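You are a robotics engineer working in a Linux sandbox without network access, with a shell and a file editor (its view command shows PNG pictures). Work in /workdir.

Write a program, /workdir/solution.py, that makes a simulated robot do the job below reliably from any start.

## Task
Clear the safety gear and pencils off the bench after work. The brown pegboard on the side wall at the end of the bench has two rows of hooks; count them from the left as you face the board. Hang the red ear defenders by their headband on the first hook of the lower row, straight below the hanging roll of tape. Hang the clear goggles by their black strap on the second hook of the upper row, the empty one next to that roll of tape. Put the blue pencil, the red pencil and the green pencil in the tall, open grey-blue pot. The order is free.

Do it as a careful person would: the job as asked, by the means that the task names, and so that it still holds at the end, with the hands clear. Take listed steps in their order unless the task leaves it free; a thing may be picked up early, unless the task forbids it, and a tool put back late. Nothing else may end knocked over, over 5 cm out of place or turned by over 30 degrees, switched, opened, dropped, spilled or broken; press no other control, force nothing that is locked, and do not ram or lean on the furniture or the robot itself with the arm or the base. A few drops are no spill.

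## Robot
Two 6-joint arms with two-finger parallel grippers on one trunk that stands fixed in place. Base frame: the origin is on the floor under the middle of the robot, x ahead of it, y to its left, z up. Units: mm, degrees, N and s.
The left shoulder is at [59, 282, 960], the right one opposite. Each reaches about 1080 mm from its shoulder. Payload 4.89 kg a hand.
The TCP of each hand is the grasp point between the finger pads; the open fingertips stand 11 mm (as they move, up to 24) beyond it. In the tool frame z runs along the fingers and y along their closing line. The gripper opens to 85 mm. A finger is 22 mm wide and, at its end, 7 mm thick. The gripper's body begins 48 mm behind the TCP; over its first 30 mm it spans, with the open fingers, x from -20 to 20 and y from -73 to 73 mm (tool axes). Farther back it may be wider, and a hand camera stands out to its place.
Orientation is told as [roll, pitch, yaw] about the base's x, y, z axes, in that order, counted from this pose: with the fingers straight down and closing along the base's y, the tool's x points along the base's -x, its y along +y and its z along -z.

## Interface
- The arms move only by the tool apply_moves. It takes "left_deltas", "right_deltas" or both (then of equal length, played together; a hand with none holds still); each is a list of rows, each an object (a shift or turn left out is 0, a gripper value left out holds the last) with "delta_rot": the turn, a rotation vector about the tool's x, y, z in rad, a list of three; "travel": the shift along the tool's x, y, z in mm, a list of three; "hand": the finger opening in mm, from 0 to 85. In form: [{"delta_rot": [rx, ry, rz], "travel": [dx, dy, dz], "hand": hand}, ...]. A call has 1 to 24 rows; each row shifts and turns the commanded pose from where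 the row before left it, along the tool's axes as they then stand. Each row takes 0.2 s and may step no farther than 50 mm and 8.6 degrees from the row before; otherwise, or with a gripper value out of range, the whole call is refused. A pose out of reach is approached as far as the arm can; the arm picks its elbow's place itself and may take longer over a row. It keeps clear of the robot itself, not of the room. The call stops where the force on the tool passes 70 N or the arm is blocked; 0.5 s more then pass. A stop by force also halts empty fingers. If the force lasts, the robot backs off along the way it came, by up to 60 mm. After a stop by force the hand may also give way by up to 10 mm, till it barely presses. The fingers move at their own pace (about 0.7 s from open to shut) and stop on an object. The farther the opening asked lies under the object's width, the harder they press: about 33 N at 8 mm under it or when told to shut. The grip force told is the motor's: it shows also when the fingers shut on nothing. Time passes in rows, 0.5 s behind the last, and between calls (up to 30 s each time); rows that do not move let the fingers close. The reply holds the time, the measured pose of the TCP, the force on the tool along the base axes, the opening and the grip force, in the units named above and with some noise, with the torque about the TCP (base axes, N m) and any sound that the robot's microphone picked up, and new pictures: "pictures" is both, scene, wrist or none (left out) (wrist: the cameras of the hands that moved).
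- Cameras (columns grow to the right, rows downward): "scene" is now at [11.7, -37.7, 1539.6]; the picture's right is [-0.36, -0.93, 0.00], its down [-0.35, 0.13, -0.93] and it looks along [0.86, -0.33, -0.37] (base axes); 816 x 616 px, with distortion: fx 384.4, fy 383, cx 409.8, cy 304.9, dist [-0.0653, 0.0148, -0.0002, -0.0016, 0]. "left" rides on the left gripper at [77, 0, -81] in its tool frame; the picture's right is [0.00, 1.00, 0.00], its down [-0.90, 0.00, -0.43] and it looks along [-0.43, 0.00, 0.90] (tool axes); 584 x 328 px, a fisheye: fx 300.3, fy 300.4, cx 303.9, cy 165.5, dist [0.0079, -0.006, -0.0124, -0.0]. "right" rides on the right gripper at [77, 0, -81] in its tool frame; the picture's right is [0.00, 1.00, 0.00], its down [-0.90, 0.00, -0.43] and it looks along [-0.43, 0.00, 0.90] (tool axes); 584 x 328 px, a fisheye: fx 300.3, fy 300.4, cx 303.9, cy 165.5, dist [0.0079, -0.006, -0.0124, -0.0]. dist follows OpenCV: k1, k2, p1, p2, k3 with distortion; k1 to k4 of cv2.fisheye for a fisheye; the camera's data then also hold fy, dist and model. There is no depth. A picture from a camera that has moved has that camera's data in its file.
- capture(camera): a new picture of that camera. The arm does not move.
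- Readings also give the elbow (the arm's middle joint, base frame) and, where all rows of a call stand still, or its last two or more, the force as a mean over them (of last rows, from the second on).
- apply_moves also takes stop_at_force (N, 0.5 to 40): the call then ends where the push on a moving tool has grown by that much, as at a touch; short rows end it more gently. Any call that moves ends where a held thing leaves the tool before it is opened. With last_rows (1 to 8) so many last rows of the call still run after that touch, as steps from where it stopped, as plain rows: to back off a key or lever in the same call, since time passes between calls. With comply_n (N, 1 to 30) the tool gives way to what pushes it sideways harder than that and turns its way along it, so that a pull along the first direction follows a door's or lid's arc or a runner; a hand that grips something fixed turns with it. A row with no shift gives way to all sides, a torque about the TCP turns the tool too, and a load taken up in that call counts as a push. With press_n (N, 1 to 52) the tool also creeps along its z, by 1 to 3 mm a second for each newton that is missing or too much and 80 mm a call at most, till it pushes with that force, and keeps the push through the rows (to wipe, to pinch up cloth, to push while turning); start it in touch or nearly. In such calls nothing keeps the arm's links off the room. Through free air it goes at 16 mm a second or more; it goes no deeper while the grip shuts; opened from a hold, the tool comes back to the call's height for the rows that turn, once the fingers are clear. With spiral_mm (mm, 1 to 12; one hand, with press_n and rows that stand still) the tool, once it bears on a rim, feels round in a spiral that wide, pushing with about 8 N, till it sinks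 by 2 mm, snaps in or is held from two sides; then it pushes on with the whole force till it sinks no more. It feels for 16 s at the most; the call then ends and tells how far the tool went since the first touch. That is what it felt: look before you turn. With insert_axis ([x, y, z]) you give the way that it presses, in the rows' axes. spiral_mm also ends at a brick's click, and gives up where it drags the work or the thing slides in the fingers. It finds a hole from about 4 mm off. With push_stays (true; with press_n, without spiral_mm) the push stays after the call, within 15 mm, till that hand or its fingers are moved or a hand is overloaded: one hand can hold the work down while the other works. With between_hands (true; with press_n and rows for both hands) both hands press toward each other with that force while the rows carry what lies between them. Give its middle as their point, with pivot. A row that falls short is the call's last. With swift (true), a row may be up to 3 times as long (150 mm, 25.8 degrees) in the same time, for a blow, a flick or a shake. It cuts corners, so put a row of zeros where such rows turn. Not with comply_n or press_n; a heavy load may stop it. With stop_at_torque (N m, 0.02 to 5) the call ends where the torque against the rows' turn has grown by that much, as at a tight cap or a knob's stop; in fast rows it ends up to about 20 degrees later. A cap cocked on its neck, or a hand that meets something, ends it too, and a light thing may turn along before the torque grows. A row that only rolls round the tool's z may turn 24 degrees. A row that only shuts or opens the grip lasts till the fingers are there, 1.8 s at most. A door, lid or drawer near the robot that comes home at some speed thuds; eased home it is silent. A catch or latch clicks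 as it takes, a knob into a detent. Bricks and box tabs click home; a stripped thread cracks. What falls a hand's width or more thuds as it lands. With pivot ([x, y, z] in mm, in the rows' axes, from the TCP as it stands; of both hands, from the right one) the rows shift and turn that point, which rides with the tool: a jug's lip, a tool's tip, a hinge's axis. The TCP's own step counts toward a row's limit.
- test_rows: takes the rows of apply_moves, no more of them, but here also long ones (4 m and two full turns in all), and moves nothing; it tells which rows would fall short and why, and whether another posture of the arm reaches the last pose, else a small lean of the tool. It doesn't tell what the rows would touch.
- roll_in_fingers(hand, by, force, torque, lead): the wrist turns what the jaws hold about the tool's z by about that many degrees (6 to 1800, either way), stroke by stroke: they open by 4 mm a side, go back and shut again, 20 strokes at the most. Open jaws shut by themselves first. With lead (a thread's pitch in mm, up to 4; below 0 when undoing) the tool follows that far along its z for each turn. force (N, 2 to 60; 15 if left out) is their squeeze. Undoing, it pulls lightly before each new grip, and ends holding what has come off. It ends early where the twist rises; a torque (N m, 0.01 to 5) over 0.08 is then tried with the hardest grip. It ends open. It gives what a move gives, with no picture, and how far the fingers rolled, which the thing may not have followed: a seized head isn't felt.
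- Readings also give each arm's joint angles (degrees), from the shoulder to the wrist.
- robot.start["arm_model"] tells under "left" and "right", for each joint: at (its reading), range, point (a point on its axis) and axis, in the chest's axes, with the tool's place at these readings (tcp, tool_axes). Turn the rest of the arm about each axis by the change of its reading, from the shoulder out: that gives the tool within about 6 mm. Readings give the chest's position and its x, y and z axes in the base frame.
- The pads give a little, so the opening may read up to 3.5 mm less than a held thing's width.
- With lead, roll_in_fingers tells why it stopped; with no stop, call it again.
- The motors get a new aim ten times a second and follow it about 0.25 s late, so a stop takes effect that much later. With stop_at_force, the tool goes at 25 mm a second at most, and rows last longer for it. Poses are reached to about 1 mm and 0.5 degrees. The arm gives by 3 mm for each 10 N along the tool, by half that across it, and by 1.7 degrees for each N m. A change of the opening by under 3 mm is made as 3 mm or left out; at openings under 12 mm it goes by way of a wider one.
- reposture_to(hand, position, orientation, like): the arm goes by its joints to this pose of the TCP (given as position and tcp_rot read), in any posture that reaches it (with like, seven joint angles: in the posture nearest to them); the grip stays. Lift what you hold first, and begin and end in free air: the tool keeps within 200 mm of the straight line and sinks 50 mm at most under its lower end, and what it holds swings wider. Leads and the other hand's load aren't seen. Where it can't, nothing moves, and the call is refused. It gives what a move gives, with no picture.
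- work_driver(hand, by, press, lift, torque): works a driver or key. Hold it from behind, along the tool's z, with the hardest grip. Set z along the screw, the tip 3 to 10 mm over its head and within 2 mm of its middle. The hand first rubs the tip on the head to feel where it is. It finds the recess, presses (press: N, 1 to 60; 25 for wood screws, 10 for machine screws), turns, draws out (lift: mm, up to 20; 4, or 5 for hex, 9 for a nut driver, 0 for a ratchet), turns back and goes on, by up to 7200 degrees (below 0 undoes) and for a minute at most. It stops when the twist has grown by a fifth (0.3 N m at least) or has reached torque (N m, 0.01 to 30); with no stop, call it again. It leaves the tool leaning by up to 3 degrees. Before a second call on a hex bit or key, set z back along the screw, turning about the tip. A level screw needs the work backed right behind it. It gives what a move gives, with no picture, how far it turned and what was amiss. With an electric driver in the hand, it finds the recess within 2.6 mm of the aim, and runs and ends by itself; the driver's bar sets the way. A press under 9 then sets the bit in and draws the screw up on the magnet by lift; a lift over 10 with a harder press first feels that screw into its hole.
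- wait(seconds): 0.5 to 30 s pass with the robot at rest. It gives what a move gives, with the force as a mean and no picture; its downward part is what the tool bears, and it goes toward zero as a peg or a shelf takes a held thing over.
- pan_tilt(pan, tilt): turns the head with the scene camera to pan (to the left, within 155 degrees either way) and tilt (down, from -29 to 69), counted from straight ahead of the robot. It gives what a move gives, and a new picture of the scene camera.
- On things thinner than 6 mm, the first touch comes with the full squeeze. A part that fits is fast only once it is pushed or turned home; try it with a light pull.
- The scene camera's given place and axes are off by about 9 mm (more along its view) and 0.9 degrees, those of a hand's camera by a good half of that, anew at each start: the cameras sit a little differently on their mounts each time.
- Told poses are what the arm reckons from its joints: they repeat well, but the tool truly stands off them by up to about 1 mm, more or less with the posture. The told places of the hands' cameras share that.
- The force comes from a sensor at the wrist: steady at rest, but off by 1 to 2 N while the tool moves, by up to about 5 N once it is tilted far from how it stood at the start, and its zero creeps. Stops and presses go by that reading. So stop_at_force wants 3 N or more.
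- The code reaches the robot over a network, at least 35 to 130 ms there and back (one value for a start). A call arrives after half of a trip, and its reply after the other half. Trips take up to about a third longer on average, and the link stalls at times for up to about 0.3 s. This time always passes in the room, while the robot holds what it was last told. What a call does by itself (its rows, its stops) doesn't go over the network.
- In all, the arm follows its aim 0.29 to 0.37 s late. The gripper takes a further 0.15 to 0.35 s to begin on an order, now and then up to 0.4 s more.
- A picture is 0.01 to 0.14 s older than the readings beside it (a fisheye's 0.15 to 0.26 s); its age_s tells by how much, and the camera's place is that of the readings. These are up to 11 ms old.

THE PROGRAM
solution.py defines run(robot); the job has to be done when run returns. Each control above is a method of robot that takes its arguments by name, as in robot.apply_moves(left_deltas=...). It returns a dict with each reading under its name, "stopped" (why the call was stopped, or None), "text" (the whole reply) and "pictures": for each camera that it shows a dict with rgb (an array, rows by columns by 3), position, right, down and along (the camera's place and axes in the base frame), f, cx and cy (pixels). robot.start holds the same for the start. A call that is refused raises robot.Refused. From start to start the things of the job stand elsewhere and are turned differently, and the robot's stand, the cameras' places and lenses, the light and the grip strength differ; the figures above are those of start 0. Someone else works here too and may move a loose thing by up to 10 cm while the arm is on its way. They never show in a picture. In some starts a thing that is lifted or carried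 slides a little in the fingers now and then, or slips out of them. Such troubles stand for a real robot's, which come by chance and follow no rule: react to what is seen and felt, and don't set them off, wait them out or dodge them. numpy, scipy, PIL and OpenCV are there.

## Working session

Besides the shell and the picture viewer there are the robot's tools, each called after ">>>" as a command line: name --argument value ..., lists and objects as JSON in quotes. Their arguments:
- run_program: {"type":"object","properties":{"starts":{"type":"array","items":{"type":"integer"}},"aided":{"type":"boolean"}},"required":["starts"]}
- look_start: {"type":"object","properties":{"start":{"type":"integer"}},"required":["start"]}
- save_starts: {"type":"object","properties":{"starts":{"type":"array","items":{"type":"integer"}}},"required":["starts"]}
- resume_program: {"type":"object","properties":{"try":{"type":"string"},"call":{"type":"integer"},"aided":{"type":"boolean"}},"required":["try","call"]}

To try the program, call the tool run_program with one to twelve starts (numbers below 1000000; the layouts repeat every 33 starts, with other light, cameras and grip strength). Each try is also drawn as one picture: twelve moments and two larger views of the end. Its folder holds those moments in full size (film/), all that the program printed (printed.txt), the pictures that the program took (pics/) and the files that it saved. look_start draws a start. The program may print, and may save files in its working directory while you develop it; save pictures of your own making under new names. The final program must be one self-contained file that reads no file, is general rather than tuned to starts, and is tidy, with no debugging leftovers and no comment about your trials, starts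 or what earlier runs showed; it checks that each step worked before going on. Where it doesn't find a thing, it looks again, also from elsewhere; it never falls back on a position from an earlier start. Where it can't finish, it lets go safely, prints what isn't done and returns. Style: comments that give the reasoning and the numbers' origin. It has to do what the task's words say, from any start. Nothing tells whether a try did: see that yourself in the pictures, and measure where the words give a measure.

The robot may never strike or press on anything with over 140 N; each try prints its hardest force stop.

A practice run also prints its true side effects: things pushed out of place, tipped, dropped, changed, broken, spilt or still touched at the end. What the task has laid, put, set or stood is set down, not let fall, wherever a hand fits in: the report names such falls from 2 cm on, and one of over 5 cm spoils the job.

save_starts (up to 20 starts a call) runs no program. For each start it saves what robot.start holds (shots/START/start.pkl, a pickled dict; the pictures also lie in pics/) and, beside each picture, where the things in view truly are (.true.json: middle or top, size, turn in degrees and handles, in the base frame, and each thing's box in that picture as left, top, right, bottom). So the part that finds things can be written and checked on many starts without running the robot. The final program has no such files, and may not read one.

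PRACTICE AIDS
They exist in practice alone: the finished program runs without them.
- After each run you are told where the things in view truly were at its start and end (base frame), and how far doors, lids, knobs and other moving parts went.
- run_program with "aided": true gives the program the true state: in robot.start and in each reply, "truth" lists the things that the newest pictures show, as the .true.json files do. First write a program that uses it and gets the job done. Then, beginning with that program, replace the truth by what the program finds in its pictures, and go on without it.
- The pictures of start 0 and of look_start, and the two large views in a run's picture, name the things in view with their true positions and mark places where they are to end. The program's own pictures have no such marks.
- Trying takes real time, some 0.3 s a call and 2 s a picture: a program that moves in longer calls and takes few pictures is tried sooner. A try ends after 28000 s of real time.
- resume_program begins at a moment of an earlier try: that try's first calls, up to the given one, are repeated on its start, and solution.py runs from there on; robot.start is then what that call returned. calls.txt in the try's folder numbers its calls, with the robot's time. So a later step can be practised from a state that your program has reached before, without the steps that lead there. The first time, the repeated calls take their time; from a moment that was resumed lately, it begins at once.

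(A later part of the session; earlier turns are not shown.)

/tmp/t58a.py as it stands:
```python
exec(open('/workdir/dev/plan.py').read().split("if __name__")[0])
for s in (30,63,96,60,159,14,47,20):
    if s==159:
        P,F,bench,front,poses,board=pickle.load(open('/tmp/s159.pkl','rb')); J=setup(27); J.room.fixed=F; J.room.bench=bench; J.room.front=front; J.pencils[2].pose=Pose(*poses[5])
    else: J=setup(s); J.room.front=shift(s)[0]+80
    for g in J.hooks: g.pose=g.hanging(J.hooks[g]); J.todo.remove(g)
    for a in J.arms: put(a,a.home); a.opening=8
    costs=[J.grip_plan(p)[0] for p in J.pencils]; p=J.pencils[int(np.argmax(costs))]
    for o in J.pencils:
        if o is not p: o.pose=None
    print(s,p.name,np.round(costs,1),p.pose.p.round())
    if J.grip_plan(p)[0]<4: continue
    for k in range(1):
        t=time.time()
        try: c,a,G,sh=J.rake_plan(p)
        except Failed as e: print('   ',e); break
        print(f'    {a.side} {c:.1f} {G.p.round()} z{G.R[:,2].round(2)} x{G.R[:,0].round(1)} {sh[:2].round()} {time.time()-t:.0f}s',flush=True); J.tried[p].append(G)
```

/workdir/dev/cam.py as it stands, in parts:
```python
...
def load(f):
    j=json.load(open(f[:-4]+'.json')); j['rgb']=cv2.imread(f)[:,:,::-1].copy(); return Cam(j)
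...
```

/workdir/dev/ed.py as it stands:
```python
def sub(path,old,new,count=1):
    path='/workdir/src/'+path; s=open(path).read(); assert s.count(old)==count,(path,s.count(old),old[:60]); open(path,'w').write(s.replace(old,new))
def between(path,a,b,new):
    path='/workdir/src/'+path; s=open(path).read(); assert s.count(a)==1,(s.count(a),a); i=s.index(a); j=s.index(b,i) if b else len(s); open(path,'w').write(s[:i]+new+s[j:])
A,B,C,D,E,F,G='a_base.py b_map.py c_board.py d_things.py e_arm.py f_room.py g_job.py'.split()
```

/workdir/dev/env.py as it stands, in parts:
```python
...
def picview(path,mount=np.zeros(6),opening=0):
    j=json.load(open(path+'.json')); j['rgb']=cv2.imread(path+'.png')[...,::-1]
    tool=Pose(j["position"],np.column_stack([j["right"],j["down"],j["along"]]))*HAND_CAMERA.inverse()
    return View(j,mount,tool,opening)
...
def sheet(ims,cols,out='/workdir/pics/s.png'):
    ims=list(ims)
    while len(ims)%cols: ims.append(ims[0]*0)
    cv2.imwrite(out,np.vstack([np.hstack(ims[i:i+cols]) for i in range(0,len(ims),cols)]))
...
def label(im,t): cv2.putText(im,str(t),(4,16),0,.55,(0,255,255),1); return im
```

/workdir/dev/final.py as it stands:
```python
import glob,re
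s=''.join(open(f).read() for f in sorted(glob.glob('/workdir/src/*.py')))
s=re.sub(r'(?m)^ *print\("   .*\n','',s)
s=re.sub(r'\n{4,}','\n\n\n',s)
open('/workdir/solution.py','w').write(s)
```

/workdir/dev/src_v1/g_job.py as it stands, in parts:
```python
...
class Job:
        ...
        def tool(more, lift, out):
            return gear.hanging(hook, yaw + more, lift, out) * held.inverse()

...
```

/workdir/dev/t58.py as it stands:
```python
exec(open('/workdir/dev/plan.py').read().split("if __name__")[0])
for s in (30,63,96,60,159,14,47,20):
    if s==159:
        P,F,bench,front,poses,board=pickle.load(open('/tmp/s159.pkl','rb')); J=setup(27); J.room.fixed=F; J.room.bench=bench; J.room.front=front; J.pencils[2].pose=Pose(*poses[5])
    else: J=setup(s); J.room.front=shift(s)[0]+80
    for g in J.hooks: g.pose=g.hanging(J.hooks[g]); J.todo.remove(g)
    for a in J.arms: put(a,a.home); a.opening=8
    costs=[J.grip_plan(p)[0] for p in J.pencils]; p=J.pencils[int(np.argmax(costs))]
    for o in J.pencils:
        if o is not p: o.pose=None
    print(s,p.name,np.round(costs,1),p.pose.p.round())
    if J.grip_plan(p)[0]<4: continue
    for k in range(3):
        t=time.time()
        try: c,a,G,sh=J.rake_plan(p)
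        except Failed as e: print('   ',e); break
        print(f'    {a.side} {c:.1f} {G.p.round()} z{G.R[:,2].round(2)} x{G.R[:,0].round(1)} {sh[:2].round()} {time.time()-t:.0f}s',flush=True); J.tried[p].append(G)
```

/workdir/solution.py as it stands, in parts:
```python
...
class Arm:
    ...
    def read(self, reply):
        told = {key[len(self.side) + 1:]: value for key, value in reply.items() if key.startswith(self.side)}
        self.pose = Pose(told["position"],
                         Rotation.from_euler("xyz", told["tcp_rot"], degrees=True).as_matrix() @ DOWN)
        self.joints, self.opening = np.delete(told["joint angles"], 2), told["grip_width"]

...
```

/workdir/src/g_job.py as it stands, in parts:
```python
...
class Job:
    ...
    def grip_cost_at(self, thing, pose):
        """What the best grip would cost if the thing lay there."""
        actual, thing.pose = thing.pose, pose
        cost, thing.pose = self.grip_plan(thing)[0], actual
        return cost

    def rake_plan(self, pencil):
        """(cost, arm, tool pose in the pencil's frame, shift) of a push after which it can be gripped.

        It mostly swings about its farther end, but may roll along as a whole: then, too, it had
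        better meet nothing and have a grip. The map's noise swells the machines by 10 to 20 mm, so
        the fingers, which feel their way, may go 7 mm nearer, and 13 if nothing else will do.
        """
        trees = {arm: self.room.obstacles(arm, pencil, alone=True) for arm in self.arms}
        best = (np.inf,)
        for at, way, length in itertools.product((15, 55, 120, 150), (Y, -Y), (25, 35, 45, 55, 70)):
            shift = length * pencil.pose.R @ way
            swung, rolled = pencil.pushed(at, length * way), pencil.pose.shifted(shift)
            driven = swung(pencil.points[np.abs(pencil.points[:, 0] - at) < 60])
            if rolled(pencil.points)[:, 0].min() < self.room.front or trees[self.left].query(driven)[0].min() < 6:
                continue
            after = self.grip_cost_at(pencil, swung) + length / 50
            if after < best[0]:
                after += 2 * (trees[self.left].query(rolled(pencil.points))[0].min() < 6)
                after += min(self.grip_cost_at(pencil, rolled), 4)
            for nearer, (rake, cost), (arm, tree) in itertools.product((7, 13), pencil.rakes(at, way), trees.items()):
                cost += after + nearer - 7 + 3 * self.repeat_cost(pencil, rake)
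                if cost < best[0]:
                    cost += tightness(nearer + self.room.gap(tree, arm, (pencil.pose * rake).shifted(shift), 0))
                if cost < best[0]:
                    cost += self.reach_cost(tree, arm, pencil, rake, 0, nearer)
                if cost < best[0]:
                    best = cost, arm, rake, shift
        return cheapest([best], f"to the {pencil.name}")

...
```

```bash
cd /workdir; python - <<'EOF'
exec(open('/workdir/dev/ed.py').read())
sub(G,'''                after += 2 * (trees[self.left].query(rolled(pencil.points))[0].min() < 6)
                after += min(self.grip_cost_at(pencil, rolled), 4)
''','''                after += 3 * (trees[self.left].query(rolled(pencil.points))[0].min() < 6)
                after += 3 * (self.grip_cost_at(pencil, rolled) == np.inf)
''')
EOF
sed 's/range(3)/range(2)/' dev/t58.py > /tmp/t58a.py; python /tmp/t58a.py; python dev/final.py; awk 'length>120' solution.py; python -m pyflakes solution.py 2>&1 | head; python -c "import ast;ast.parse(open('solution.py').read())"; grep -n 'print(' solution.py
```

```text
30 green pencil [1.7 0.8 inf] [794. 302. 854.]
    left 9.7 [120.   5.  23.] z[ 0.    0.53 -0.85] x[ 0.  -0.8 -0.5] [-68. -15.] 8s
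    left 11.3 [120.   5.  23.] z[ 0.    0.53 -0.85] x[0.  0.8 0.5] [-68. -15.] 8s
63 green pencil [1.7 0.8 inf] [794. 302. 854.]
    left 15.0 [120.   5.  23.] z[ 0.    0.53 -0.85] x[ 0.  -0.8 -0.5] [-68. -15.] 8s
    left 16.2 [150.   5.  23.] z[ 0.    0.53 -0.85] x[ 0.  -0.8 -0.5] [-68. -15.] 8s
96 green pencil [1.7 0.8 inf] [794. 302. 854.]
    left 11.1 [120.  -1.  21.] z[ 0.    0.47 -0.88] x[ 1. -0. -0.] [-68. -15.] 7s
    left 14.1 [120.  -1.  21.] z[ 0.    0.47 -0.88] x[ 1. -0. -0.] [-68. -15.] 7s
60 blue pencil [4.  1.7 2.8] [716.  82. 854.]
159 green pencil [4.  1.7 inf] [793. 288. 855.]
    left 4.6 [120.  16.  22.] z[ 0.    0.14 -0.99] x[0.  1.  0.1] [25.  0.] 5s
    left 4.9 [150.  16.  22.] z[ 0.    0.14 -0.99] x[0.  1.  0.1] [25.  0.] 5s
14 green pencil [1.  1.9 inf] [779. 119. 854.]
    left 3.6 [ 55. -10.  23.] z[ 0.   -0.34 -0.94] x[ 0.   0.9 -0.3] [-53.  16.] 10s
    left 5.2 [ 55. -16.  22.] z[ 0.   -0.14 -0.99] x[ 0.   1.  -0.1] [-53.  16.] 11s
47 green pencil [1.  1.9 inf] [779. 119. 854.]
    left 2.7 [ 55. -16.  22.] z[ 0.   -0.14 -0.99] x[ 0.   1.  -0.1] [-53.  16.] 10s
    left 4.2 [55. -1. 23.] z[ 0.   -0.53 -0.85] x[ 0.   0.8 -0.5] [-53.  16.] 12s
20 green pencil [1.  1.4 inf] [828. 121. 854.]
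    left 6.2 [150.  -3.  21.] z[ 0.   -0.47 -0.88] x[-1.  0. -0.] [-55.  -6.] 11s
    left 7.2 [120.  -3.  21.] z[ 0.   -0.47 -0.88] x[-1.  0. -0.] [-45.  -5.] 11s
python3.13: No module named pyflakes
1245:                print("pegboard:", failure)
1604:                print("recovering:", failure)
1629:                        print(f"{thing.name}: not found")
1634:                print(f"{thing.name}: not seen in its place")
1636:                print(f"{thing.name}: {failure}")
1669:            print("Stopped:", failure)
1670:    print("Not done: " + ", ".join(thing.name for thing in job.todo) if job.todo else "All done.")
```

>>> run_program --starts '[192,195,176,183,171,169,170,172,173,174]'

```text
start 192: the program ran to its end; ended at 705 s after 246 calls; force stops 0; side effects: none; picture: runs/023_start192/film.png
truly, at the start (base frame, mm): ear defenders middle [682.0, -356.0, 891.0], turned 78.0 degrees; safety goggles middle [710.0, -180.0, 887.0], turned 90.0 degrees; top second tool board hook top [501.0, -778.0, 1656.0], turned -180.0 degrees; worn pencil middle [803.0, 76.0, 854.0], turned -4.0 degrees; blue brush pot middle [763.0, -28.0, 920.0], turned -176.0 degrees; worn pencil middle [616.0, 14.0, 854.0], turned 117.0 degrees; worn pencil middle [799.0, 384.0, 854.0], turned 91.0 degrees; porcelain mill jar middle [700.0, 404.0, 895.0], turned 90.0 degrees
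truly, at the end (base frame, mm): ear defenders middle [678.0, -772.0, 1369.0], turned -168.0 degrees; safety goggles middle [502.0, -769.0, 1580.0], turned -174.0 degrees; top second tool board hook top [501.0, -778.0, 1656.0], turned -180.0 degrees; worn pencil middle [772.0, -31.0, 932.0], turned -123.0 degrees; blue brush pot middle [763.0, -28.0, 920.0], turned -176.0 degrees; worn pencil middle [781.0, -38.0, 939.0], turned -64.0 degrees; worn pencil middle [762.0, -37.0, 935.0], turned -52.0 degrees; g clamp middle [429.0, -812.0, 1377.0], turned -9.0 degrees
truly, parts that move: three roll mill gap dial turns from 0 (shut) to 60 (open) degrees: 0 at the start, 0 to 0 on the way, 0 at the end; front jar roller turns from 0 (shut) to 360 (open) degrees: 0 at the start, 0 to 0 on the way, 0 at the end; feed roller of the mill turns from 0 (shut) to 360 (open) degrees: 0 at the start, 0 to 0 on the way, 0 at the end; back jar roller turns from 0 (shut) to 360 (open) degrees: 0 at the start, 0 to 0 on the way, 0 at the end; three roll mill run switch turns from -7 (shut) to 7 (open) degrees: -7 at the start, -7 to -7 on the way, -7 at the end; roller guard turns from 0 (shut) to 95 (open) degrees: -0 at the start, -0 to -0 on the way, -0 at the end; middle roller of the mill turns from 0 (shut) to 360 (open) degrees: -0 at the start, -0 to -0 on the way, -0 at the end; sieve shaker start button slides from 0 (shut) to 4 (open) mm: -0 at the start, -0 to -0 on the way, -0 at the end
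All done.

start 195: the program ran to its end; ended at 675 s after 227 calls; force stops 0; side effects: none; picture: runs/023_start195/film.png
truly, at the start (base frame, mm): ear defenders middle [700.0, -470.0, 891.0], turned 90.0 degrees; bottom left tool board hook top [678.0, -878.0, 1453.0], turned -180.0 degrees; safety goggles middle [710.0, -280.0, 887.0], turned 90.0 degrees; top second tool board hook top [501.0, -878.0, 1656.0], turned -180.0 degrees; worn pencil middle [729.0, 136.0, 854.0], turned -105.0 degrees; blue brush pot middle [780.0, -109.0, 920.0], turned 18.0 degrees; worn pencil middle [621.0, 20.0, 854.0], turned -81.0 degrees; worn pencil middle [812.0, 216.0, 854.0], turned -78.0 degrees; porcelain mill jar middle [700.0, 304.0, 895.0], turned 90.0 degrees; open ended tube middle [679.0, 430.0, 862.0], turned 0.0 degrees
truly, at the end (base frame, mm): ear defenders middle [678.0, -864.0, 1369.0], turned -174.0 degrees; safety goggles middle [501.0, -869.0, 1579.0], turned 180.0 degrees; top second tool board hook top [501.0, -878.0, 1656.0], turned -180.0 degrees; worn pencil middle [783.0, -126.0, 938.0], turned -39.0 degrees; blue brush pot middle [780.0, -109.0, 920.0], turned 18.0 degrees; worn pencil middle [795.0, -116.0, 937.0], turned 131.0 degrees; worn pencil middle [782.0, -112.0, 936.0], turned -47.0 degrees
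truly, parts that move: jar mill speed dial turns from 0 (shut) to 120 (open) degrees: 0 at the start, 0 to 0 on the way, 0 at the end; front jar roller turns from 0 (shut) to 360 (open) degrees: 0 at the start, 0 to 0 on the way, 0 at the end; three roll mill gap dial turns from 0 (shut) to 60 (open) degrees: 0 at the start, 0 to 0 on the way, 0 at the end; back jar roller turns from 0 (shut) to 360 (open) degrees: 0 at the start, 0 to 0 on the way, 0 at the end; sieve shaker start button slides from 0 (shut) to 4 (open) mm: -0 at the start, -0 to -0 on the way, -0 at the end; feed roller of the mill turns from 0 (shut) to 360 (open) degrees: 0 at the start, 0 to 0 on the way, 0 at the end; roller guard turns from 0 (shut) to 95 (open) degrees: -0 at the start, -0 to -0 on the way, -0 at the end; middle roller of the mill turns from 0 (shut) to 360 (open) degrees: -0 at the start, -0 to -0 on the way, -0 at the end
All done.

start 176: the program ran to its end; ended at 672 s after 236 calls; force stops 0; side effects: none; picture: runs/023_start176/film.png
truly, at the start (base frame, mm): ear defenders middle [725.0, -440.0, 891.0], turned 34.0 degrees; safety goggles middle [710.0, -215.0, 887.0], turned 81.0 degrees; top second tool board hook top [551.0, -828.0, 1656.0], turned -180.0 degrees; worn pencil middle [661.0, 25.0, 854.0], turned -99.0 degrees; blue brush pot middle [830.0, -50.0, 920.0], turned 90.0 degrees; worn pencil middle [734.0, 17.0, 854.0], turned 108.0 degrees; worn pencil middle [770.0, 259.0, 854.0], turned 4.0 degrees; porcelain mill jar middle [750.0, 354.0, 895.0], turned 90.0 degrees
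truly, at the end (base frame, mm): safety goggles middle [552.0, -819.0, 1580.0], turned -179.0 degrees; top second tool board hook top [551.0, -828.0, 1656.0], turned -180.0 degrees; worn pencil middle [830.0, -65.0, 936.0], turned 128.0 degrees; blue brush pot middle [830.0, -50.0, 920.0], turned 90.0 degrees; worn pencil middle [848.0, -56.0, 938.0], turned -58.0 degrees; worn pencil middle [840.0, -64.0, 939.0], turned -53.0 degrees; cross screwdriver middle [245.0, -831.0, 1360.0], turned -132.0 degrees
truly, parts that move: three roll mill gap dial turns from 0 (shut) to 60 (open) degrees: 0 at the start, 0 to 0 on the way, 0 at the end; front jar roller turns from 0 (shut) to 360 (open) degrees: 0 at the start, 0 to 0 on the way, 0 at the end; feed roller of the mill turns from 0 (shut) to 360 (open) degrees: 0 at the start, 0 to 0 on the way, 0 at the end; sieve shaker timer dial turns from 0 (shut) to 60 (open) degrees: 0 at the start, 0 to 0 on the way, 0 at the end; sieve shaker start button slides from 0 (shut) to 4 (open) mm: -0 at the start, -0 to -0 on the way, -0 at the end; shaker deck slides from -4 (shut) to 4 (open) mm: 0 at the start, 0 to 0 on the way, 0 at the end; back jar roller turns from 0 (shut) to 360 (open) degrees: 0 at the start, 0 to 0 on the way, 0 at the end; pigment sample drawer slides from 0 (shut) to 335 (open) mm: 0 at the start, 0 to 0 on the way, 0 at the end
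ear defenders: something is in the way to the ear defenders
All done.

start 183: the program ran to its end; ended at 729 s after 247 calls; force stops 0; side effects: none; picture: runs/023_start183/film.png
truly, at the start (base frame, mm): ear defenders middle [750.0, -370.0, 891.0], turned 90.0 degrees; safety goggles middle [790.0, -186.0, 887.0], turned -167.0 degrees; top second tool board hook top [551.0, -778.0, 1656.0], turned -180.0 degrees; worn pencil middle [647.0, 173.0, 854.0], turned -112.0 degrees; blue brush pot middle [824.0, 84.0, 920.0], turned 13.0 degrees; worn pencil middle [728.0, 114.0, 854.0], turned 87.0 degrees; worn pencil middle [714.0, 305.0, 854.0], turned 5.0 degrees; porcelain mill jar middle [750.0, 404.0, 895.0], turned 90.0 degrees
truly, at the end (base frame, mm): ear defenders middle [727.0, -765.0, 1369.0], turned -167.0 degrees; safety goggles middle [551.0, -779.0, 1578.0], turned 178.0 degrees; top second tool board hook top [551.0, -778.0, 1656.0], turned -180.0 degrees; worn pencil middle [839.0, 77.0, 937.0], turned 131.0 degrees; blue brush pot middle [824.0, 84.0, 920.0], turned 13.0 degrees; worn pencil middle [826.0, 66.0, 938.0], turned -36.0 degrees; worn pencil middle [818.0, 77.0, 932.0], turned 119.0 degrees; g clamp middle [479.0, -812.0, 1377.0], turned -9.0 degrees
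truly, parts that move: three roll mill gap dial turns from 0 (shut) to 60 (open) degrees: 0 at the start, 0 to 0 on the way, 0 at the end; front jar roller turns from 0 (shut) to 360 (open) degrees: 0 at the start, 0 to 0 on the way, 0 at the end; jar mill speed dial turns from 0 (shut) to 120 (open) degrees: 0 at the start, 0 to 0 on the way, 0 at the end; feed roller of the mill turns from 0 (shut) to 360 (open) degrees: 0 at the start, 0 to 0 on the way, 0 at the end; three roll mill run switch turns from -7 (shut) to 7 (open) degrees: -7 at the start, -7 to -7 on the way, -7 at the end; roller guard turns from 0 (shut) to 95 (open) degrees: -0 at the start, -0 to -0 on the way, -0 at the end; sieve shaker start button slides from 0 (shut) to 4 (open) mm: -0 at the start, -0 to -0 on the way, -0 at the end; sieve shaker timer dial turns from 0 (shut) to 60 (open) degrees: 0 at the start, 0 to 0 on the way, 0 at the end
All done.

start 171: the program ran to its end; ended at 670 s after 218 calls; force stops 0; side effects: none; picture: runs/023_start171/film.png
truly, at the start (base frame, mm): ear defenders middle [750.0, -370.0, 891.0], turned 90.0 degrees; safety goggles middle [739.0, -154.0, 887.0], turned -82.0 degrees; top second tool board hook top [551.0, -778.0, 1656.0], turned -180.0 degrees; worn pencil middle [661.0, 187.0, 854.0], turned -109.0 degrees; blue brush pot middle [839.0, 31.0, 920.0], turned 71.0 degrees; worn pencil middle [743.0, 98.0, 854.0], turned 84.0 degrees; worn pencil middle [795.0, 269.0, 854.0], turned -171.0 degrees; porcelain mill jar middle [750.0, 404.0, 895.0], turned 90.0 degrees
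truly, at the end (base frame, mm): ear defenders middle [727.0, -770.0, 1369.0], turned -165.0 degrees; safety goggles middle [548.0, -767.0, 1579.0], turned -178.0 degrees; top second tool board hook top [551.0, -778.0, 1656.0], turned -180.0 degrees; worn pencil middle [845.0, 14.0, 938.0], turned -47.0 degrees; blue brush pot middle [839.0, 31.0, 920.0], turned 71.0 degrees; worn pencil middle [857.0, 28.0, 938.0], turned -50.0 degrees; worn pencil middle [851.0, 20.0, 939.0], turned -48.0 degrees; cross screwdriver middle [245.0, -781.0, 1360.0], turned -132.0 degrees; g clamp middle [479.0, -812.0, 1377.0], turned -9.0 degrees
truly, parts that move: three roll mill gap dial turns from 0 (shut) to 60 (open) degrees: 0 at the start, 0 to 0 on the way, 0 at the end; front jar roller turns from 0 (shut) to 360 (open) degrees: 0 at the start, 0 to 0 on the way, 0 at the end; feed roller of the mill turns from 0 (shut) to 360 (open) degrees: 0 at the start, 0 to 0 on the way, 0 at the end; three roll mill run switch turns from -7 (shut) to 7 (open) degrees: -7 at the start, -7 to -7 on the way, -7 at the end; roller guard turns from 0 (shut) to 95 (open) degrees: -0 at the start, -0 to -0 on the way, -0 at the end; sieve shaker start button slides from 0 (shut) to 4 (open) mm: -0 at the start, -0 to -0 on the way, -0 at the end; sieve shaker timer dial turns from 0 (shut) to 60 (open) degrees: 0 at the start, 0 to 0 on the way, 0 at the end; shaker deck slides from -4 (shut) to 4 (open) mm: 0 at the start, 0 to 0 on the way, 0 at the end
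All done.

start 169: the program ran to its end; ended at 686 s after 236 calls; force stops 0; side effects: none; picture: runs/023_start169/film.png
truly, at the start (base frame, mm): ear defenders middle [700.0, -370.0, 891.0], turned 90.0 degrees; safety goggles middle [647.0, -160.0, 887.0], turned 8.0 degrees; top second tool board hook top [501.0, -778.0, 1656.0], turned -180.0 degrees; worn pencil middle [620.0, 50.0, 854.0], turned 90.0 degrees; blue brush pot middle [780.0, 0.0, 920.0], turned 90.0 degrees; worn pencil middle [683.0, 117.0, 854.0], turned 72.0 degrees; worn pencil middle [714.0, 253.0, 854.0], turned 167.0 degrees; porcelain mill jar middle [700.0, 404.0, 895.0], turned 90.0 degrees
truly, at the end (base frame, mm): ear defenders middle [677.0, -769.0, 1369.0], turned -167.0 degrees; safety goggles middle [502.0, -774.0, 1579.0], turned 179.0 degrees; top second tool board hook top [501.0, -778.0, 1656.0], turned -180.0 degrees; worn pencil middle [791.0, 18.0, 940.0], turned -128.0 degrees; blue brush pot middle [780.0, 0.0, 920.0], turned 90.0 degrees; worn pencil middle [776.0, -11.0, 932.0], turned 149.0 degrees; worn pencil middle [782.0, -3.0, 932.0], turned 147.0 degrees; g clamp middle [429.0, -812.0, 1377.0], turned -9.0 degrees; cross screwdriver middle [195.0, -781.0, 1360.0], turned -132.0 degrees
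truly, parts that move: three roll mill gap dial turns from 0 (shut) to 60 (open) degrees: 0 at the start, 0 to 0 on the way, 0 at the end; front jar roller turns from 0 (shut) to 360 (open) degrees: 0 at the start, 0 to 0 on the way, 0 at the end; feed roller of the mill turns from 0 (shut) to 360 (open) degrees: 0 at the start, 0 to 0 on the way, 0 at the end; back jar roller turns from 0 (shut) to 360 (open) degrees: 0 at the start, 0 to 0 on the way, 0 at the end; three roll mill run switch turns from -7 (shut) to 7 (open) degrees: -7 at the start, -7 to -7 on the way, -7 at the end; roller guard turns from 0 (shut) to 95 (open) degrees: -0 at the start, -0 to -0 on the way, -0 at the end; middle roller of the mill turns from 0 (shut) to 360 (open) degrees: -0 at the start, -0 to -0 on the way, -0 at the end; sieve shaker start button slides from 0 (shut) to 4 (open) mm: -0 at the start, -0 to -0 on the way, -0 at the end
green pencil: the left arm was stopped: stopped in row 6 (left hand): the held thing left the tool; the commanded pose is now the measured one
All done.

start 170: the program ran to its end; ended at 645 s after 222 calls; force stops 0; side effects: none; picture: runs/023_start170/film.png
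truly, at the start (base frame, mm): ear defenders middle [723.0, -398.0, 891.0], turned 121.0 degrees; safety goggles middle [788.0, -172.0, 887.0], turned -103.0 degrees; top second tool board hook top [551.0, -778.0, 1656.0], turned -180.0 degrees; worn pencil middle [688.0, 186.0, 854.0], turned -164.0 degrees; blue brush pot middle [833.0, 44.0, 920.0], turned 178.0 degrees; worn pencil middle [720.0, 50.0, 854.0], turned 90.0 degrees; worn pencil middle [811.0, 209.0, 854.0], turned 93.0 degrees; porcelain mill jar middle [750.0, 404.0, 895.0], turned 90.0 degrees
truly, at the end (base frame, mm): ear defenders middle [727.0, -765.0, 1369.0], turned -167.0 degrees; safety goggles middle [550.0, -770.0, 1579.0], turned -175.0 degrees; top second tool board hook top [551.0, -778.0, 1656.0], turned -180.0 degrees; worn pencil middle [852.0, 40.0, 935.0], turned 103.0 degrees; blue brush pot middle [833.0, 44.0, 920.0], turned 178.0 degrees; worn pencil middle [844.0, 44.0, 932.0], turned -107.0 degrees; worn pencil middle [839.0, 28.0, 939.0], turned -59.0 degrees; cross screwdriver middle [245.0, -781.0, 1360.0], turned -132.0 degrees; g clamp middle [479.0, -812.0, 1377.0], turned -9.0 degrees
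truly, parts that move: three roll mill gap dial turns from 0 (shut) to 60 (open) degrees: 0 at the start, 0 to 0 on the way, 0 at the end; front jar roller turns from 0 (shut) to 360 (open) degrees: 0 at the start, 0 to 0 on the way, 0 at the end; jar mill speed dial turns from 0 (shut) to 120 (open) degrees: 0 at the start, 0 to 0 on the way, 0 at the end; feed roller of the mill turns from 0 (shut) to 360 (open) degrees: 0 at the start, 0 to 0 on the way, 0 at the end; three roll mill run switch turns from -7 (shut) to 7 (open) degrees: -7 at the start, -7 to -7 on the way, -7 at the end; roller guard turns from 0 (shut) to 95 (open) degrees: -0 at the start, -0 to -0 on the way, -0 at the end; sieve shaker start button slides from 0 (shut) to 4 (open) mm: -0 at the start, -0 to -0 on the way, -0 at the end; sieve shaker timer dial turns from 0 (shut) to 60 (open) degrees: 0 at the start, 0 to 0 on the way, 0 at the end
All done.

start 172: the program ran to its end; ended at 816 s after 303 calls; force stops 0; side effects: none; picture: runs/023_start172/film.png
truly, at the start (base frame, mm): ear defenders middle [663.0, -363.0, 891.0], turned 82.0 degrees; safety goggles middle [751.0, -164.0, 887.0], turned -105.0 degrees; top second tool board hook top [501.0, -778.0, 1656.0], turned -180.0 degrees; worn pencil middle [620.0, 50.0, 854.0], turned 90.0 degrees; blue brush pot middle [780.0, 0.0, 920.0], turned 90.0 degrees; worn pencil middle [676.0, 36.0, 854.0], turned 104.0 degrees; worn pencil middle [674.0, 179.0, 854.0], turned -168.0 degrees; porcelain mill jar middle [700.0, 404.0, 895.0], turned 90.0 degrees
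truly, at the end (base frame, mm): ear defenders middle [680.0, -770.0, 1368.0], turned -170.0 degrees; safety goggles middle [500.0, -774.0, 1578.0], turned -179.0 degrees; top second tool board hook top [501.0, -778.0, 1656.0], turned -180.0 degrees; worn pencil middle [785.0, 1.0, 931.0], turned -113.0 degrees; blue brush pot middle [780.0, 0.0, 920.0], turned 90.0 degrees; worn pencil middle [778.0, -18.0, 939.0], turned -61.0 degrees; worn pencil middle [799.0, -3.0, 937.0], turned 119.0 degrees; g clamp middle [429.0, -812.0, 1377.0], turned -9.0 degrees
truly, parts that move: three roll mill gap dial turns from 0 (shut) to 60 (open) degrees: 0 at the start, 0 to 0 on the way, 0 at the end; front jar roller turns from 0 (shut) to 360 (open) degrees: 0 at the start, 0 to 0 on the way, 0 at the end; feed roller of the mill turns from 0 (shut) to 360 (open) degrees: 0 at the start, 0 to 0 on the way, 0 at the end; back jar roller turns from 0 (shut) to 360 (open) degrees: 0 at the start, 0 to 0 on the way, 0 at the end; three roll mill run switch turns from -7 (shut) to 7 (open) degrees: -7 at the start, -7 to -7 on the way, -7 at the end; roller guard turns from 0 (shut) to 95 (open) degrees: -0 at the start, -0 to -0 on the way, -0 at the end; middle roller of the mill turns from 0 (shut) to 360 (open) degrees: -0 at the start, -0 to -0 on the way, -0 at the end; sieve shaker start button slides from 0 (shut) to 4 (open) mm: -0 at the start, -0 to -0 on the way, -0 at the end
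green pencil: the grip has missed the green pencil
green pencil: the left arm was stopped: stopped in row 9 (left hand): the held thing left the tool; the commanded pose is now the measured one
green pencil: the left arm was stopped: stopped in row 10 (left hand): the held thing left the tool; the commanded pose is now the measured one
red pencil: the left arm was stopped: stopped in row 11 (left hand): the held thing left the tool; the commanded pose is now the measured one
All done.

start 173: the program ran to its end; ended at 681 s after 226 calls; force stops 0; side effects: none; picture: runs/023_start173/film.png
truly, at the start (base frame, mm): ear defenders middle [750.0, -370.0, 891.0], turned 90.0 degrees; safety goggles middle [790.0, -200.0, 887.0], turned 173.0 degrees; top second tool board hook top [551.0, -778.0, 1656.0], turned -180.0 degrees; worn pencil middle [641.0, 150.0, 854.0], turned 73.0 degrees; blue brush pot middle [840.0, 42.0, 920.0], turned 138.0 degrees; worn pencil middle [713.0, 68.0, 854.0], turned 77.0 degrees; worn pencil middle [761.0, 244.0, 854.0], turned 35.0 degrees; porcelain mill jar middle [750.0, 404.0, 895.0], turned 90.0 degrees
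truly, at the end (base frame, mm): ear defenders middle [730.0, -765.0, 1369.0], turned -170.0 degrees; safety goggles middle [549.0, -766.0, 1579.0], turned -171.0 degrees; top second tool board hook top [551.0, -778.0, 1656.0], turned -180.0 degrees; worn pencil middle [853.0, 31.0, 938.0], turned 136.0 degrees; blue brush pot middle [840.0, 42.0, 920.0], turned 138.0 degrees; worn pencil middle [840.0, 45.0, 932.0], turned -129.0 degrees; worn pencil middle [858.0, 39.0, 937.0], turned 135.0 degrees; cross screwdriver middle [245.0, -781.0, 1360.0], turned -132.0 degrees; g clamp middle [479.0, -812.0, 1377.0], turned -9.0 degrees
truly, parts that move: three roll mill gap dial turns from 0 (shut) to 60 (open) degrees: 0 at the start, 0 to 0 on the way, 0 at the end; front jar roller turns from 0 (shut) to 360 (open) degrees: 0 at the start, 0 to 0 on the way, 0 at the end; jar mill speed dial turns from 0 (shut) to 120 (open) degrees: 0 at the start, 0 to 0 on the way, 0 at the end; feed roller of the mill turns from 0 (shut) to 360 (open) degrees: 0 at the start, 0 to 0 on the way, 0 at the end; three roll mill run switch turns from -7 (shut) to 7 (open) degrees: -7 at the start, -7 to -7 on the way, -7 at the end; roller guard turns from 0 (shut) to 95 (open) degrees: -0 at the start, -0 to -0 on the way, -0 at the end; sieve shaker start button slides from 0 (shut) to 4 (open) mm: -0 at the start, -0 to -0 on the way, -0 at the end; sieve shaker timer dial turns from 0 (shut) to 60 (open) degrees: 0 at the start, 0 to 0 on the way, 0 at the end
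All done.

start 174: the program ran to its end; ended at 659 s after 220 calls; force stops 0; side effects: none; picture: runs/023_start174/film.png
truly, at the start (base frame, mm): ear defenders middle [700.0, -420.0, 891.0], turned 90.0 degrees; bottom left tool board hook top [678.0, -828.0, 1453.0], turned -180.0 degrees; safety goggles middle [756.0, -250.0, 887.0], turned -8.0 degrees; top second tool board hook top [501.0, -828.0, 1656.0], turned -180.0 degrees; worn pencil middle [611.0, 63.0, 854.0], turned -89.0 degrees; blue brush pot middle [757.0, -37.0, 920.0], turned -32.0 degrees; worn pencil middle [646.0, 220.0, 854.0], turned -31.0 degrees; worn pencil middle [774.0, 149.0, 854.0], turned -111.0 degrees; porcelain mill jar middle [700.0, 354.0, 895.0], turned 90.0 degrees
truly, at the end (base frame, mm): ear defenders middle [677.0, -820.0, 1369.0], turned -171.0 degrees; safety goggles middle [499.0, -822.0, 1579.0], turned -175.0 degrees; top second tool board hook top [501.0, -828.0, 1656.0], turned -180.0 degrees; worn pencil middle [757.0, -53.0, 935.0], turned 141.0 degrees; blue brush pot middle [757.0, -37.0, 920.0], turned -32.0 degrees; worn pencil middle [765.0, -33.0, 932.0], turned 133.0 degrees; worn pencil middle [762.0, -45.0, 936.0], turned -43.0 degrees
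truly, parts that move: three roll mill gap dial turns from 0 (shut) to 60 (open) degrees: 0 at the start, 0 to 0 on the way, 0 at the end; front jar roller turns from 0 (shut) to 360 (open) degrees: 0 at the start, 0 to 0 on the way, 0 at the end; back jar roller turns from 0 (shut) to 360 (open) degrees: 0 at the start, 0 to 0 on the way, 0 at the end; jar mill speed dial turns from 0 (shut) to 120 (open) degrees: 0 at the start, 0 to 0 on the way, 0 at the end; feed roller of the mill turns from 0 (shut) to 360 (open) degrees: 0 at the start, 0 to 0 on the way, 0 at the end; roller guard turns from 0 (shut) to 95 (open) degrees: -0 at the start, -0 to -0 on the way, -0 at the end; three roll mill run switch turns from -7 (shut) to 7 (open) degrees: -7 at the start, -7 to -7 on the way, -7 at the end; middle roller of the mill turns from 0 (shut) to 360 (open) degrees: -0 at the start, -0 to -0 on the way, -0 at the end
All done.
```

View /workdir/runs/023_start176/film.png

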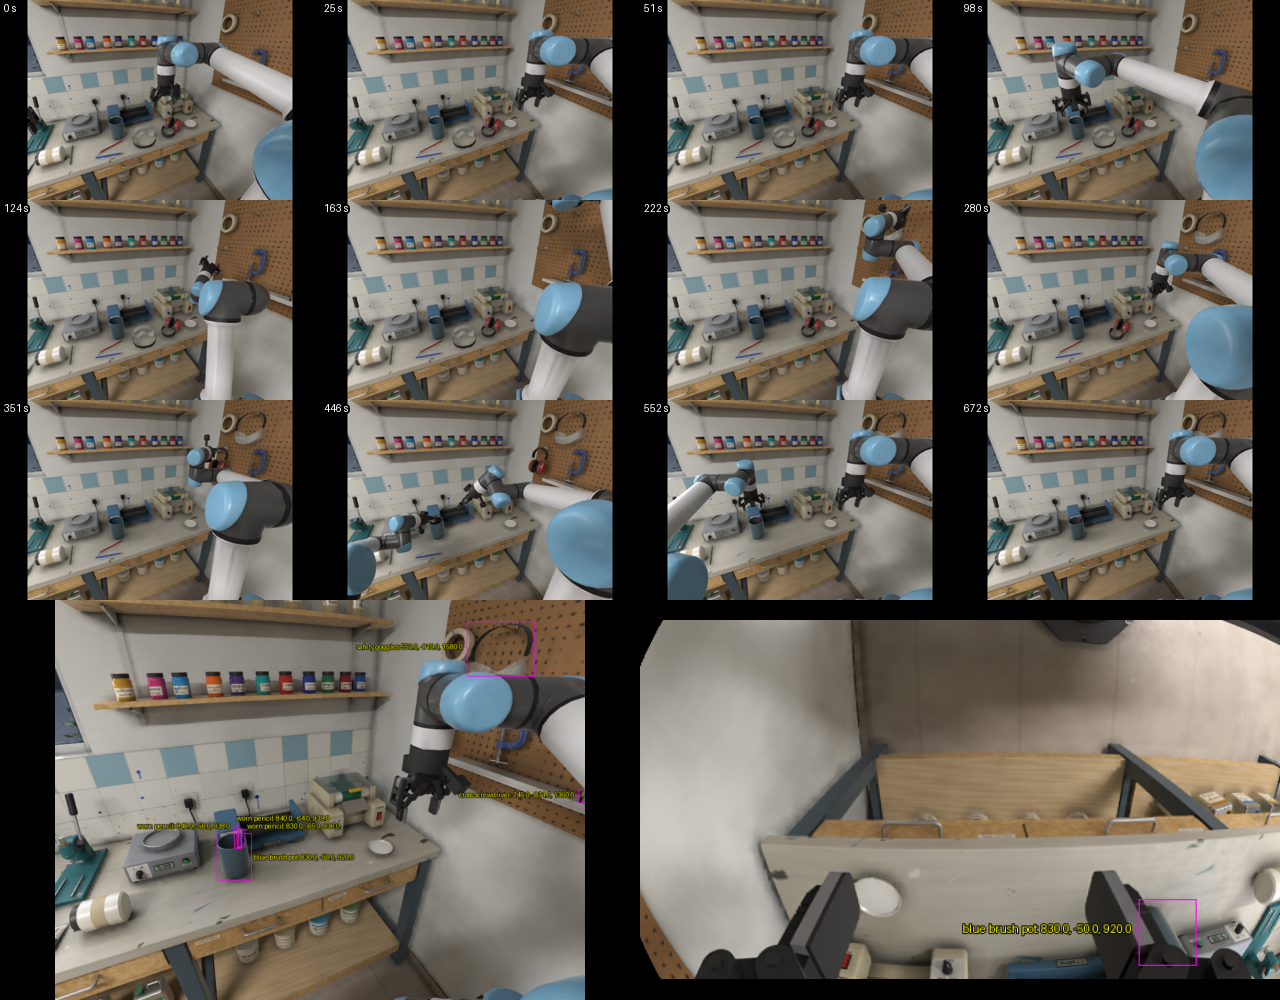

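```bash
cd /workdir; ls runs/023_start176/film runs/023_start176/pics | grep png | tr '\n' ' '; cp solution.py dev/solution_023.py; for s in 172 169 176; do cat runs/023_start$s/printed.txt; echo; done
```

```text
00_0s.png 01_25s.png 02_51s.png 03_98s.png 04_124s.png 05_163s.png 06_222s.png 07_280s.png 08_351s.png 09_446s.png 10_552s.png 11_672s.png 000_left.png 000_right.png 000_scene.png 002_right.png 005_right.png 007_left.png 010_left.png 016_left.png 018_left.png 021_left.png 023_left.png 026_left.png 028_left.png 031_left.png 037_right.png 039_right.png 042_right.png 044_right.png 047_right.png 049_right.png 053_right.png 056_right.png 059_right.png 061_right.png 064_right.png 067_right.png 069_right.png 072_right.png 074_right.png 077_right.png 079_right.png 082_right.png 085_right.png 091_right.png 093_right.png 099_right.png 104_right.png 107_right.png 109_right.png 120_right.png 125_right.png 133_right.png 136_right.png 138_right.png 140_right.png 144_right.png 146_right.png 152_right.png 155_right.png 158_right.png 160_right.png 171_right.png 179_left.png 182_left.png 194_right.png 198_right.png 207_left.png 212_left.png 214_left.png 224_right.png 229_right.png 236_left.png 240_left.png 242_left.png 253_right.png 257_right.png 265_left.png 270_right.png 272_right.png 278_left.png green pencil: the grip has missed the green pencil
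green pencil: the left arm was stopped: stopped in row 9 (left hand): the held thing left the tool; the commanded pose is now the measured one
green pencil: the left arm was stopped: stopped in row 10 (left hand): the held thing left the tool; the commanded pose is now the measured one
red pencil: the left arm was stopped: stopped in row 11 (left hand): the held thing left the tool; the commanded pose is now the measured one
All done.

green pencil: the left arm was stopped: stopped in row 6 (left hand): the held thing left the tool; the commanded pose is now the measured one
All done.

ear defenders: something is in the way to the ear defenders
All done.
```

```bash
cd /workdir; cat > dev/ends.py <<'EOF'
import cv2,numpy as np,glob,sys,json
ims=[]
for r in sorted(glob.glob(f'/workdir/runs/{sys.argv[1]}_start*')):
    ps=sorted(glob.glob(r+'/pics/*_[lr]*.png'),key=lambda p:int(p.split('/')[-1].split('_')[0]))
    J=[json.load(open(p[:-4]+'.json')) for p in ps]
    board=[p for p,j in zip(ps,J) if j['along'][1]<-0.5 and j['position'][1]<-400 and j['along'][2]>-0.3]
    low=[p for p,j in zip(ps,J) if p in board and j['position'][2]<1480][-1]; high=[p for p,j in zip(ps,J) if p in board and j['position'][2]>1480][-1]
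    row=[cv2.imread(p) for p in (low,high,ps[-1])]
    row=[cv2.rotate(i[:,60:540],cv2.ROTATE_180) for i in row]
    im=cv2.resize(np.hstack(row),None,fx=.62,fy=.62,interpolation=cv2.INTER_AREA); cv2.putText(im,r.split('start')[1]+' '+' '.join(p.split('/')[-1][:3] for p in (low,high,ps[-1])),(5,18),0,.6,(0,255,255),2); ims.append(im)
if len(ims)%2: ims.append(ims[0]*0)
cv2.imwrite('/workdir/pics/s.png',np.vstack([np.hstack(ims[i:i+2]) for i in range(0,len(ims),2)]))
EOF
python dev/ends.py 023
```

```text
(no output)
```

View /workdir/pics/s.png

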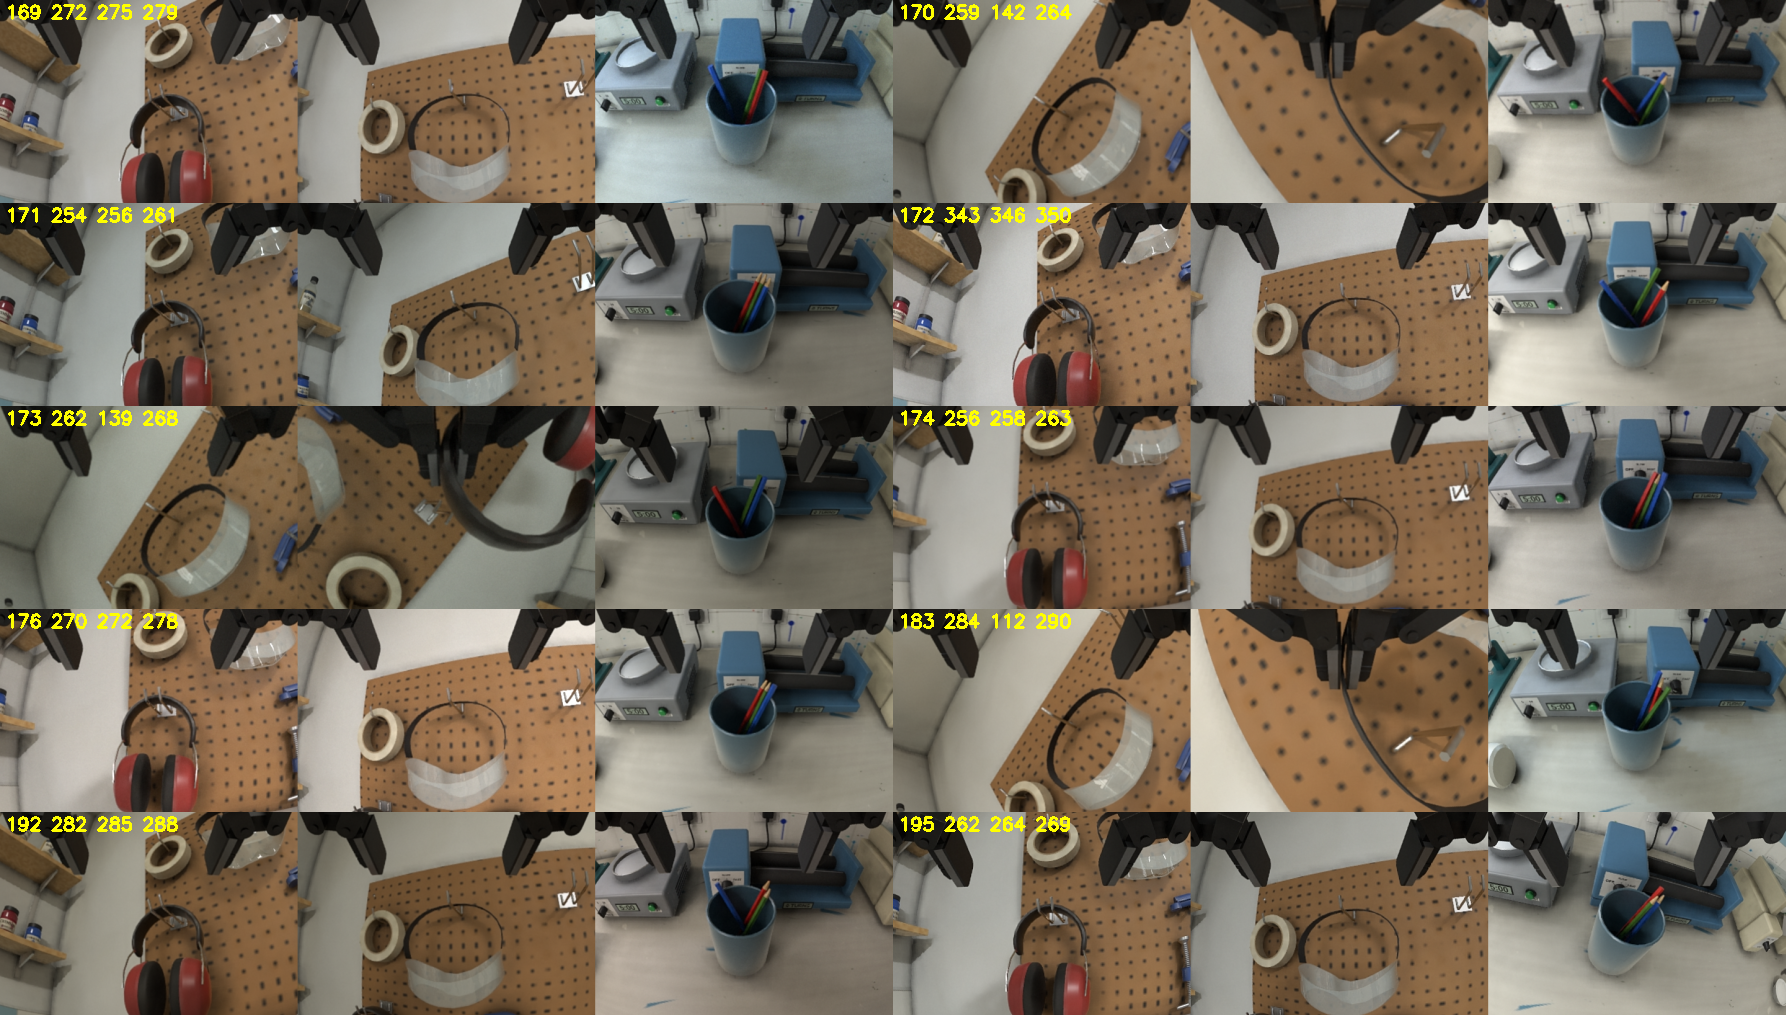

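```bash
cd /workdir; ls runs/023_start172/pics | grep png | sed 's/.png//' | tr '\n' ' '; python - <<'EOF'
exec(open('/workdir/dev/env.py').read())
d='/workdir/runs/023_start172/pics/'
ps=sorted(glob.glob(d+'*_left.png')); ps=[p for p in ps if 150<int(p.split('/')[-1][:3])<330]
ims=[]
for p in ps:
    v=picview(p[:-4])
    if v.tool.p[2]<1060 : ims.append(label(cv2.imread(p),p.split('/')[-1][:3]+str(v.tool.p.round())))
d='/workdir/runs/023_start176/pics/'
for n in ('120','125','133','136','138','140','144','146'): ims.append(label(cv2.imread(d+n+'_right.png'),'176:'+n))
sheet([cv2.resize(i,None,fx=.8,fy=.8,interpolation=cv2.INTER_AREA) for i in ims],4)
EOF
```

```text
000_left 000_right 000_scene 002_right 005_right 007_left 010_left 016_left 018_left 021_left 023_left 026_left 028_left 031_left 037_right 039_right 042_right 044_right 047_right 049_right 053_right 056_right 059_right 061_right 064_right 067_right 069_right 072_right 074_right 079_right 081_right 085_right 090_right 092_right 098_right 103_right 106_right 108_right 120_right 126_right 129_right 134_right 138_right 140_right 142_right 153_right 158_left 160_left 170_left 172_left 175_left 177_left 180_left 182_left 192_left 194_left 196_left 199_left 202_left 204_left 214_left 216_left 218_left 220_left 224_left 226_left 237_right 241_right 250_left 257_right 259_right 271_left 275_left 282_left 286_left 289_left 299_left 301_left 303_left 305_left 310_left 312_left 325_right 329_right 338_left 343_right 346_right 350_left 
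```

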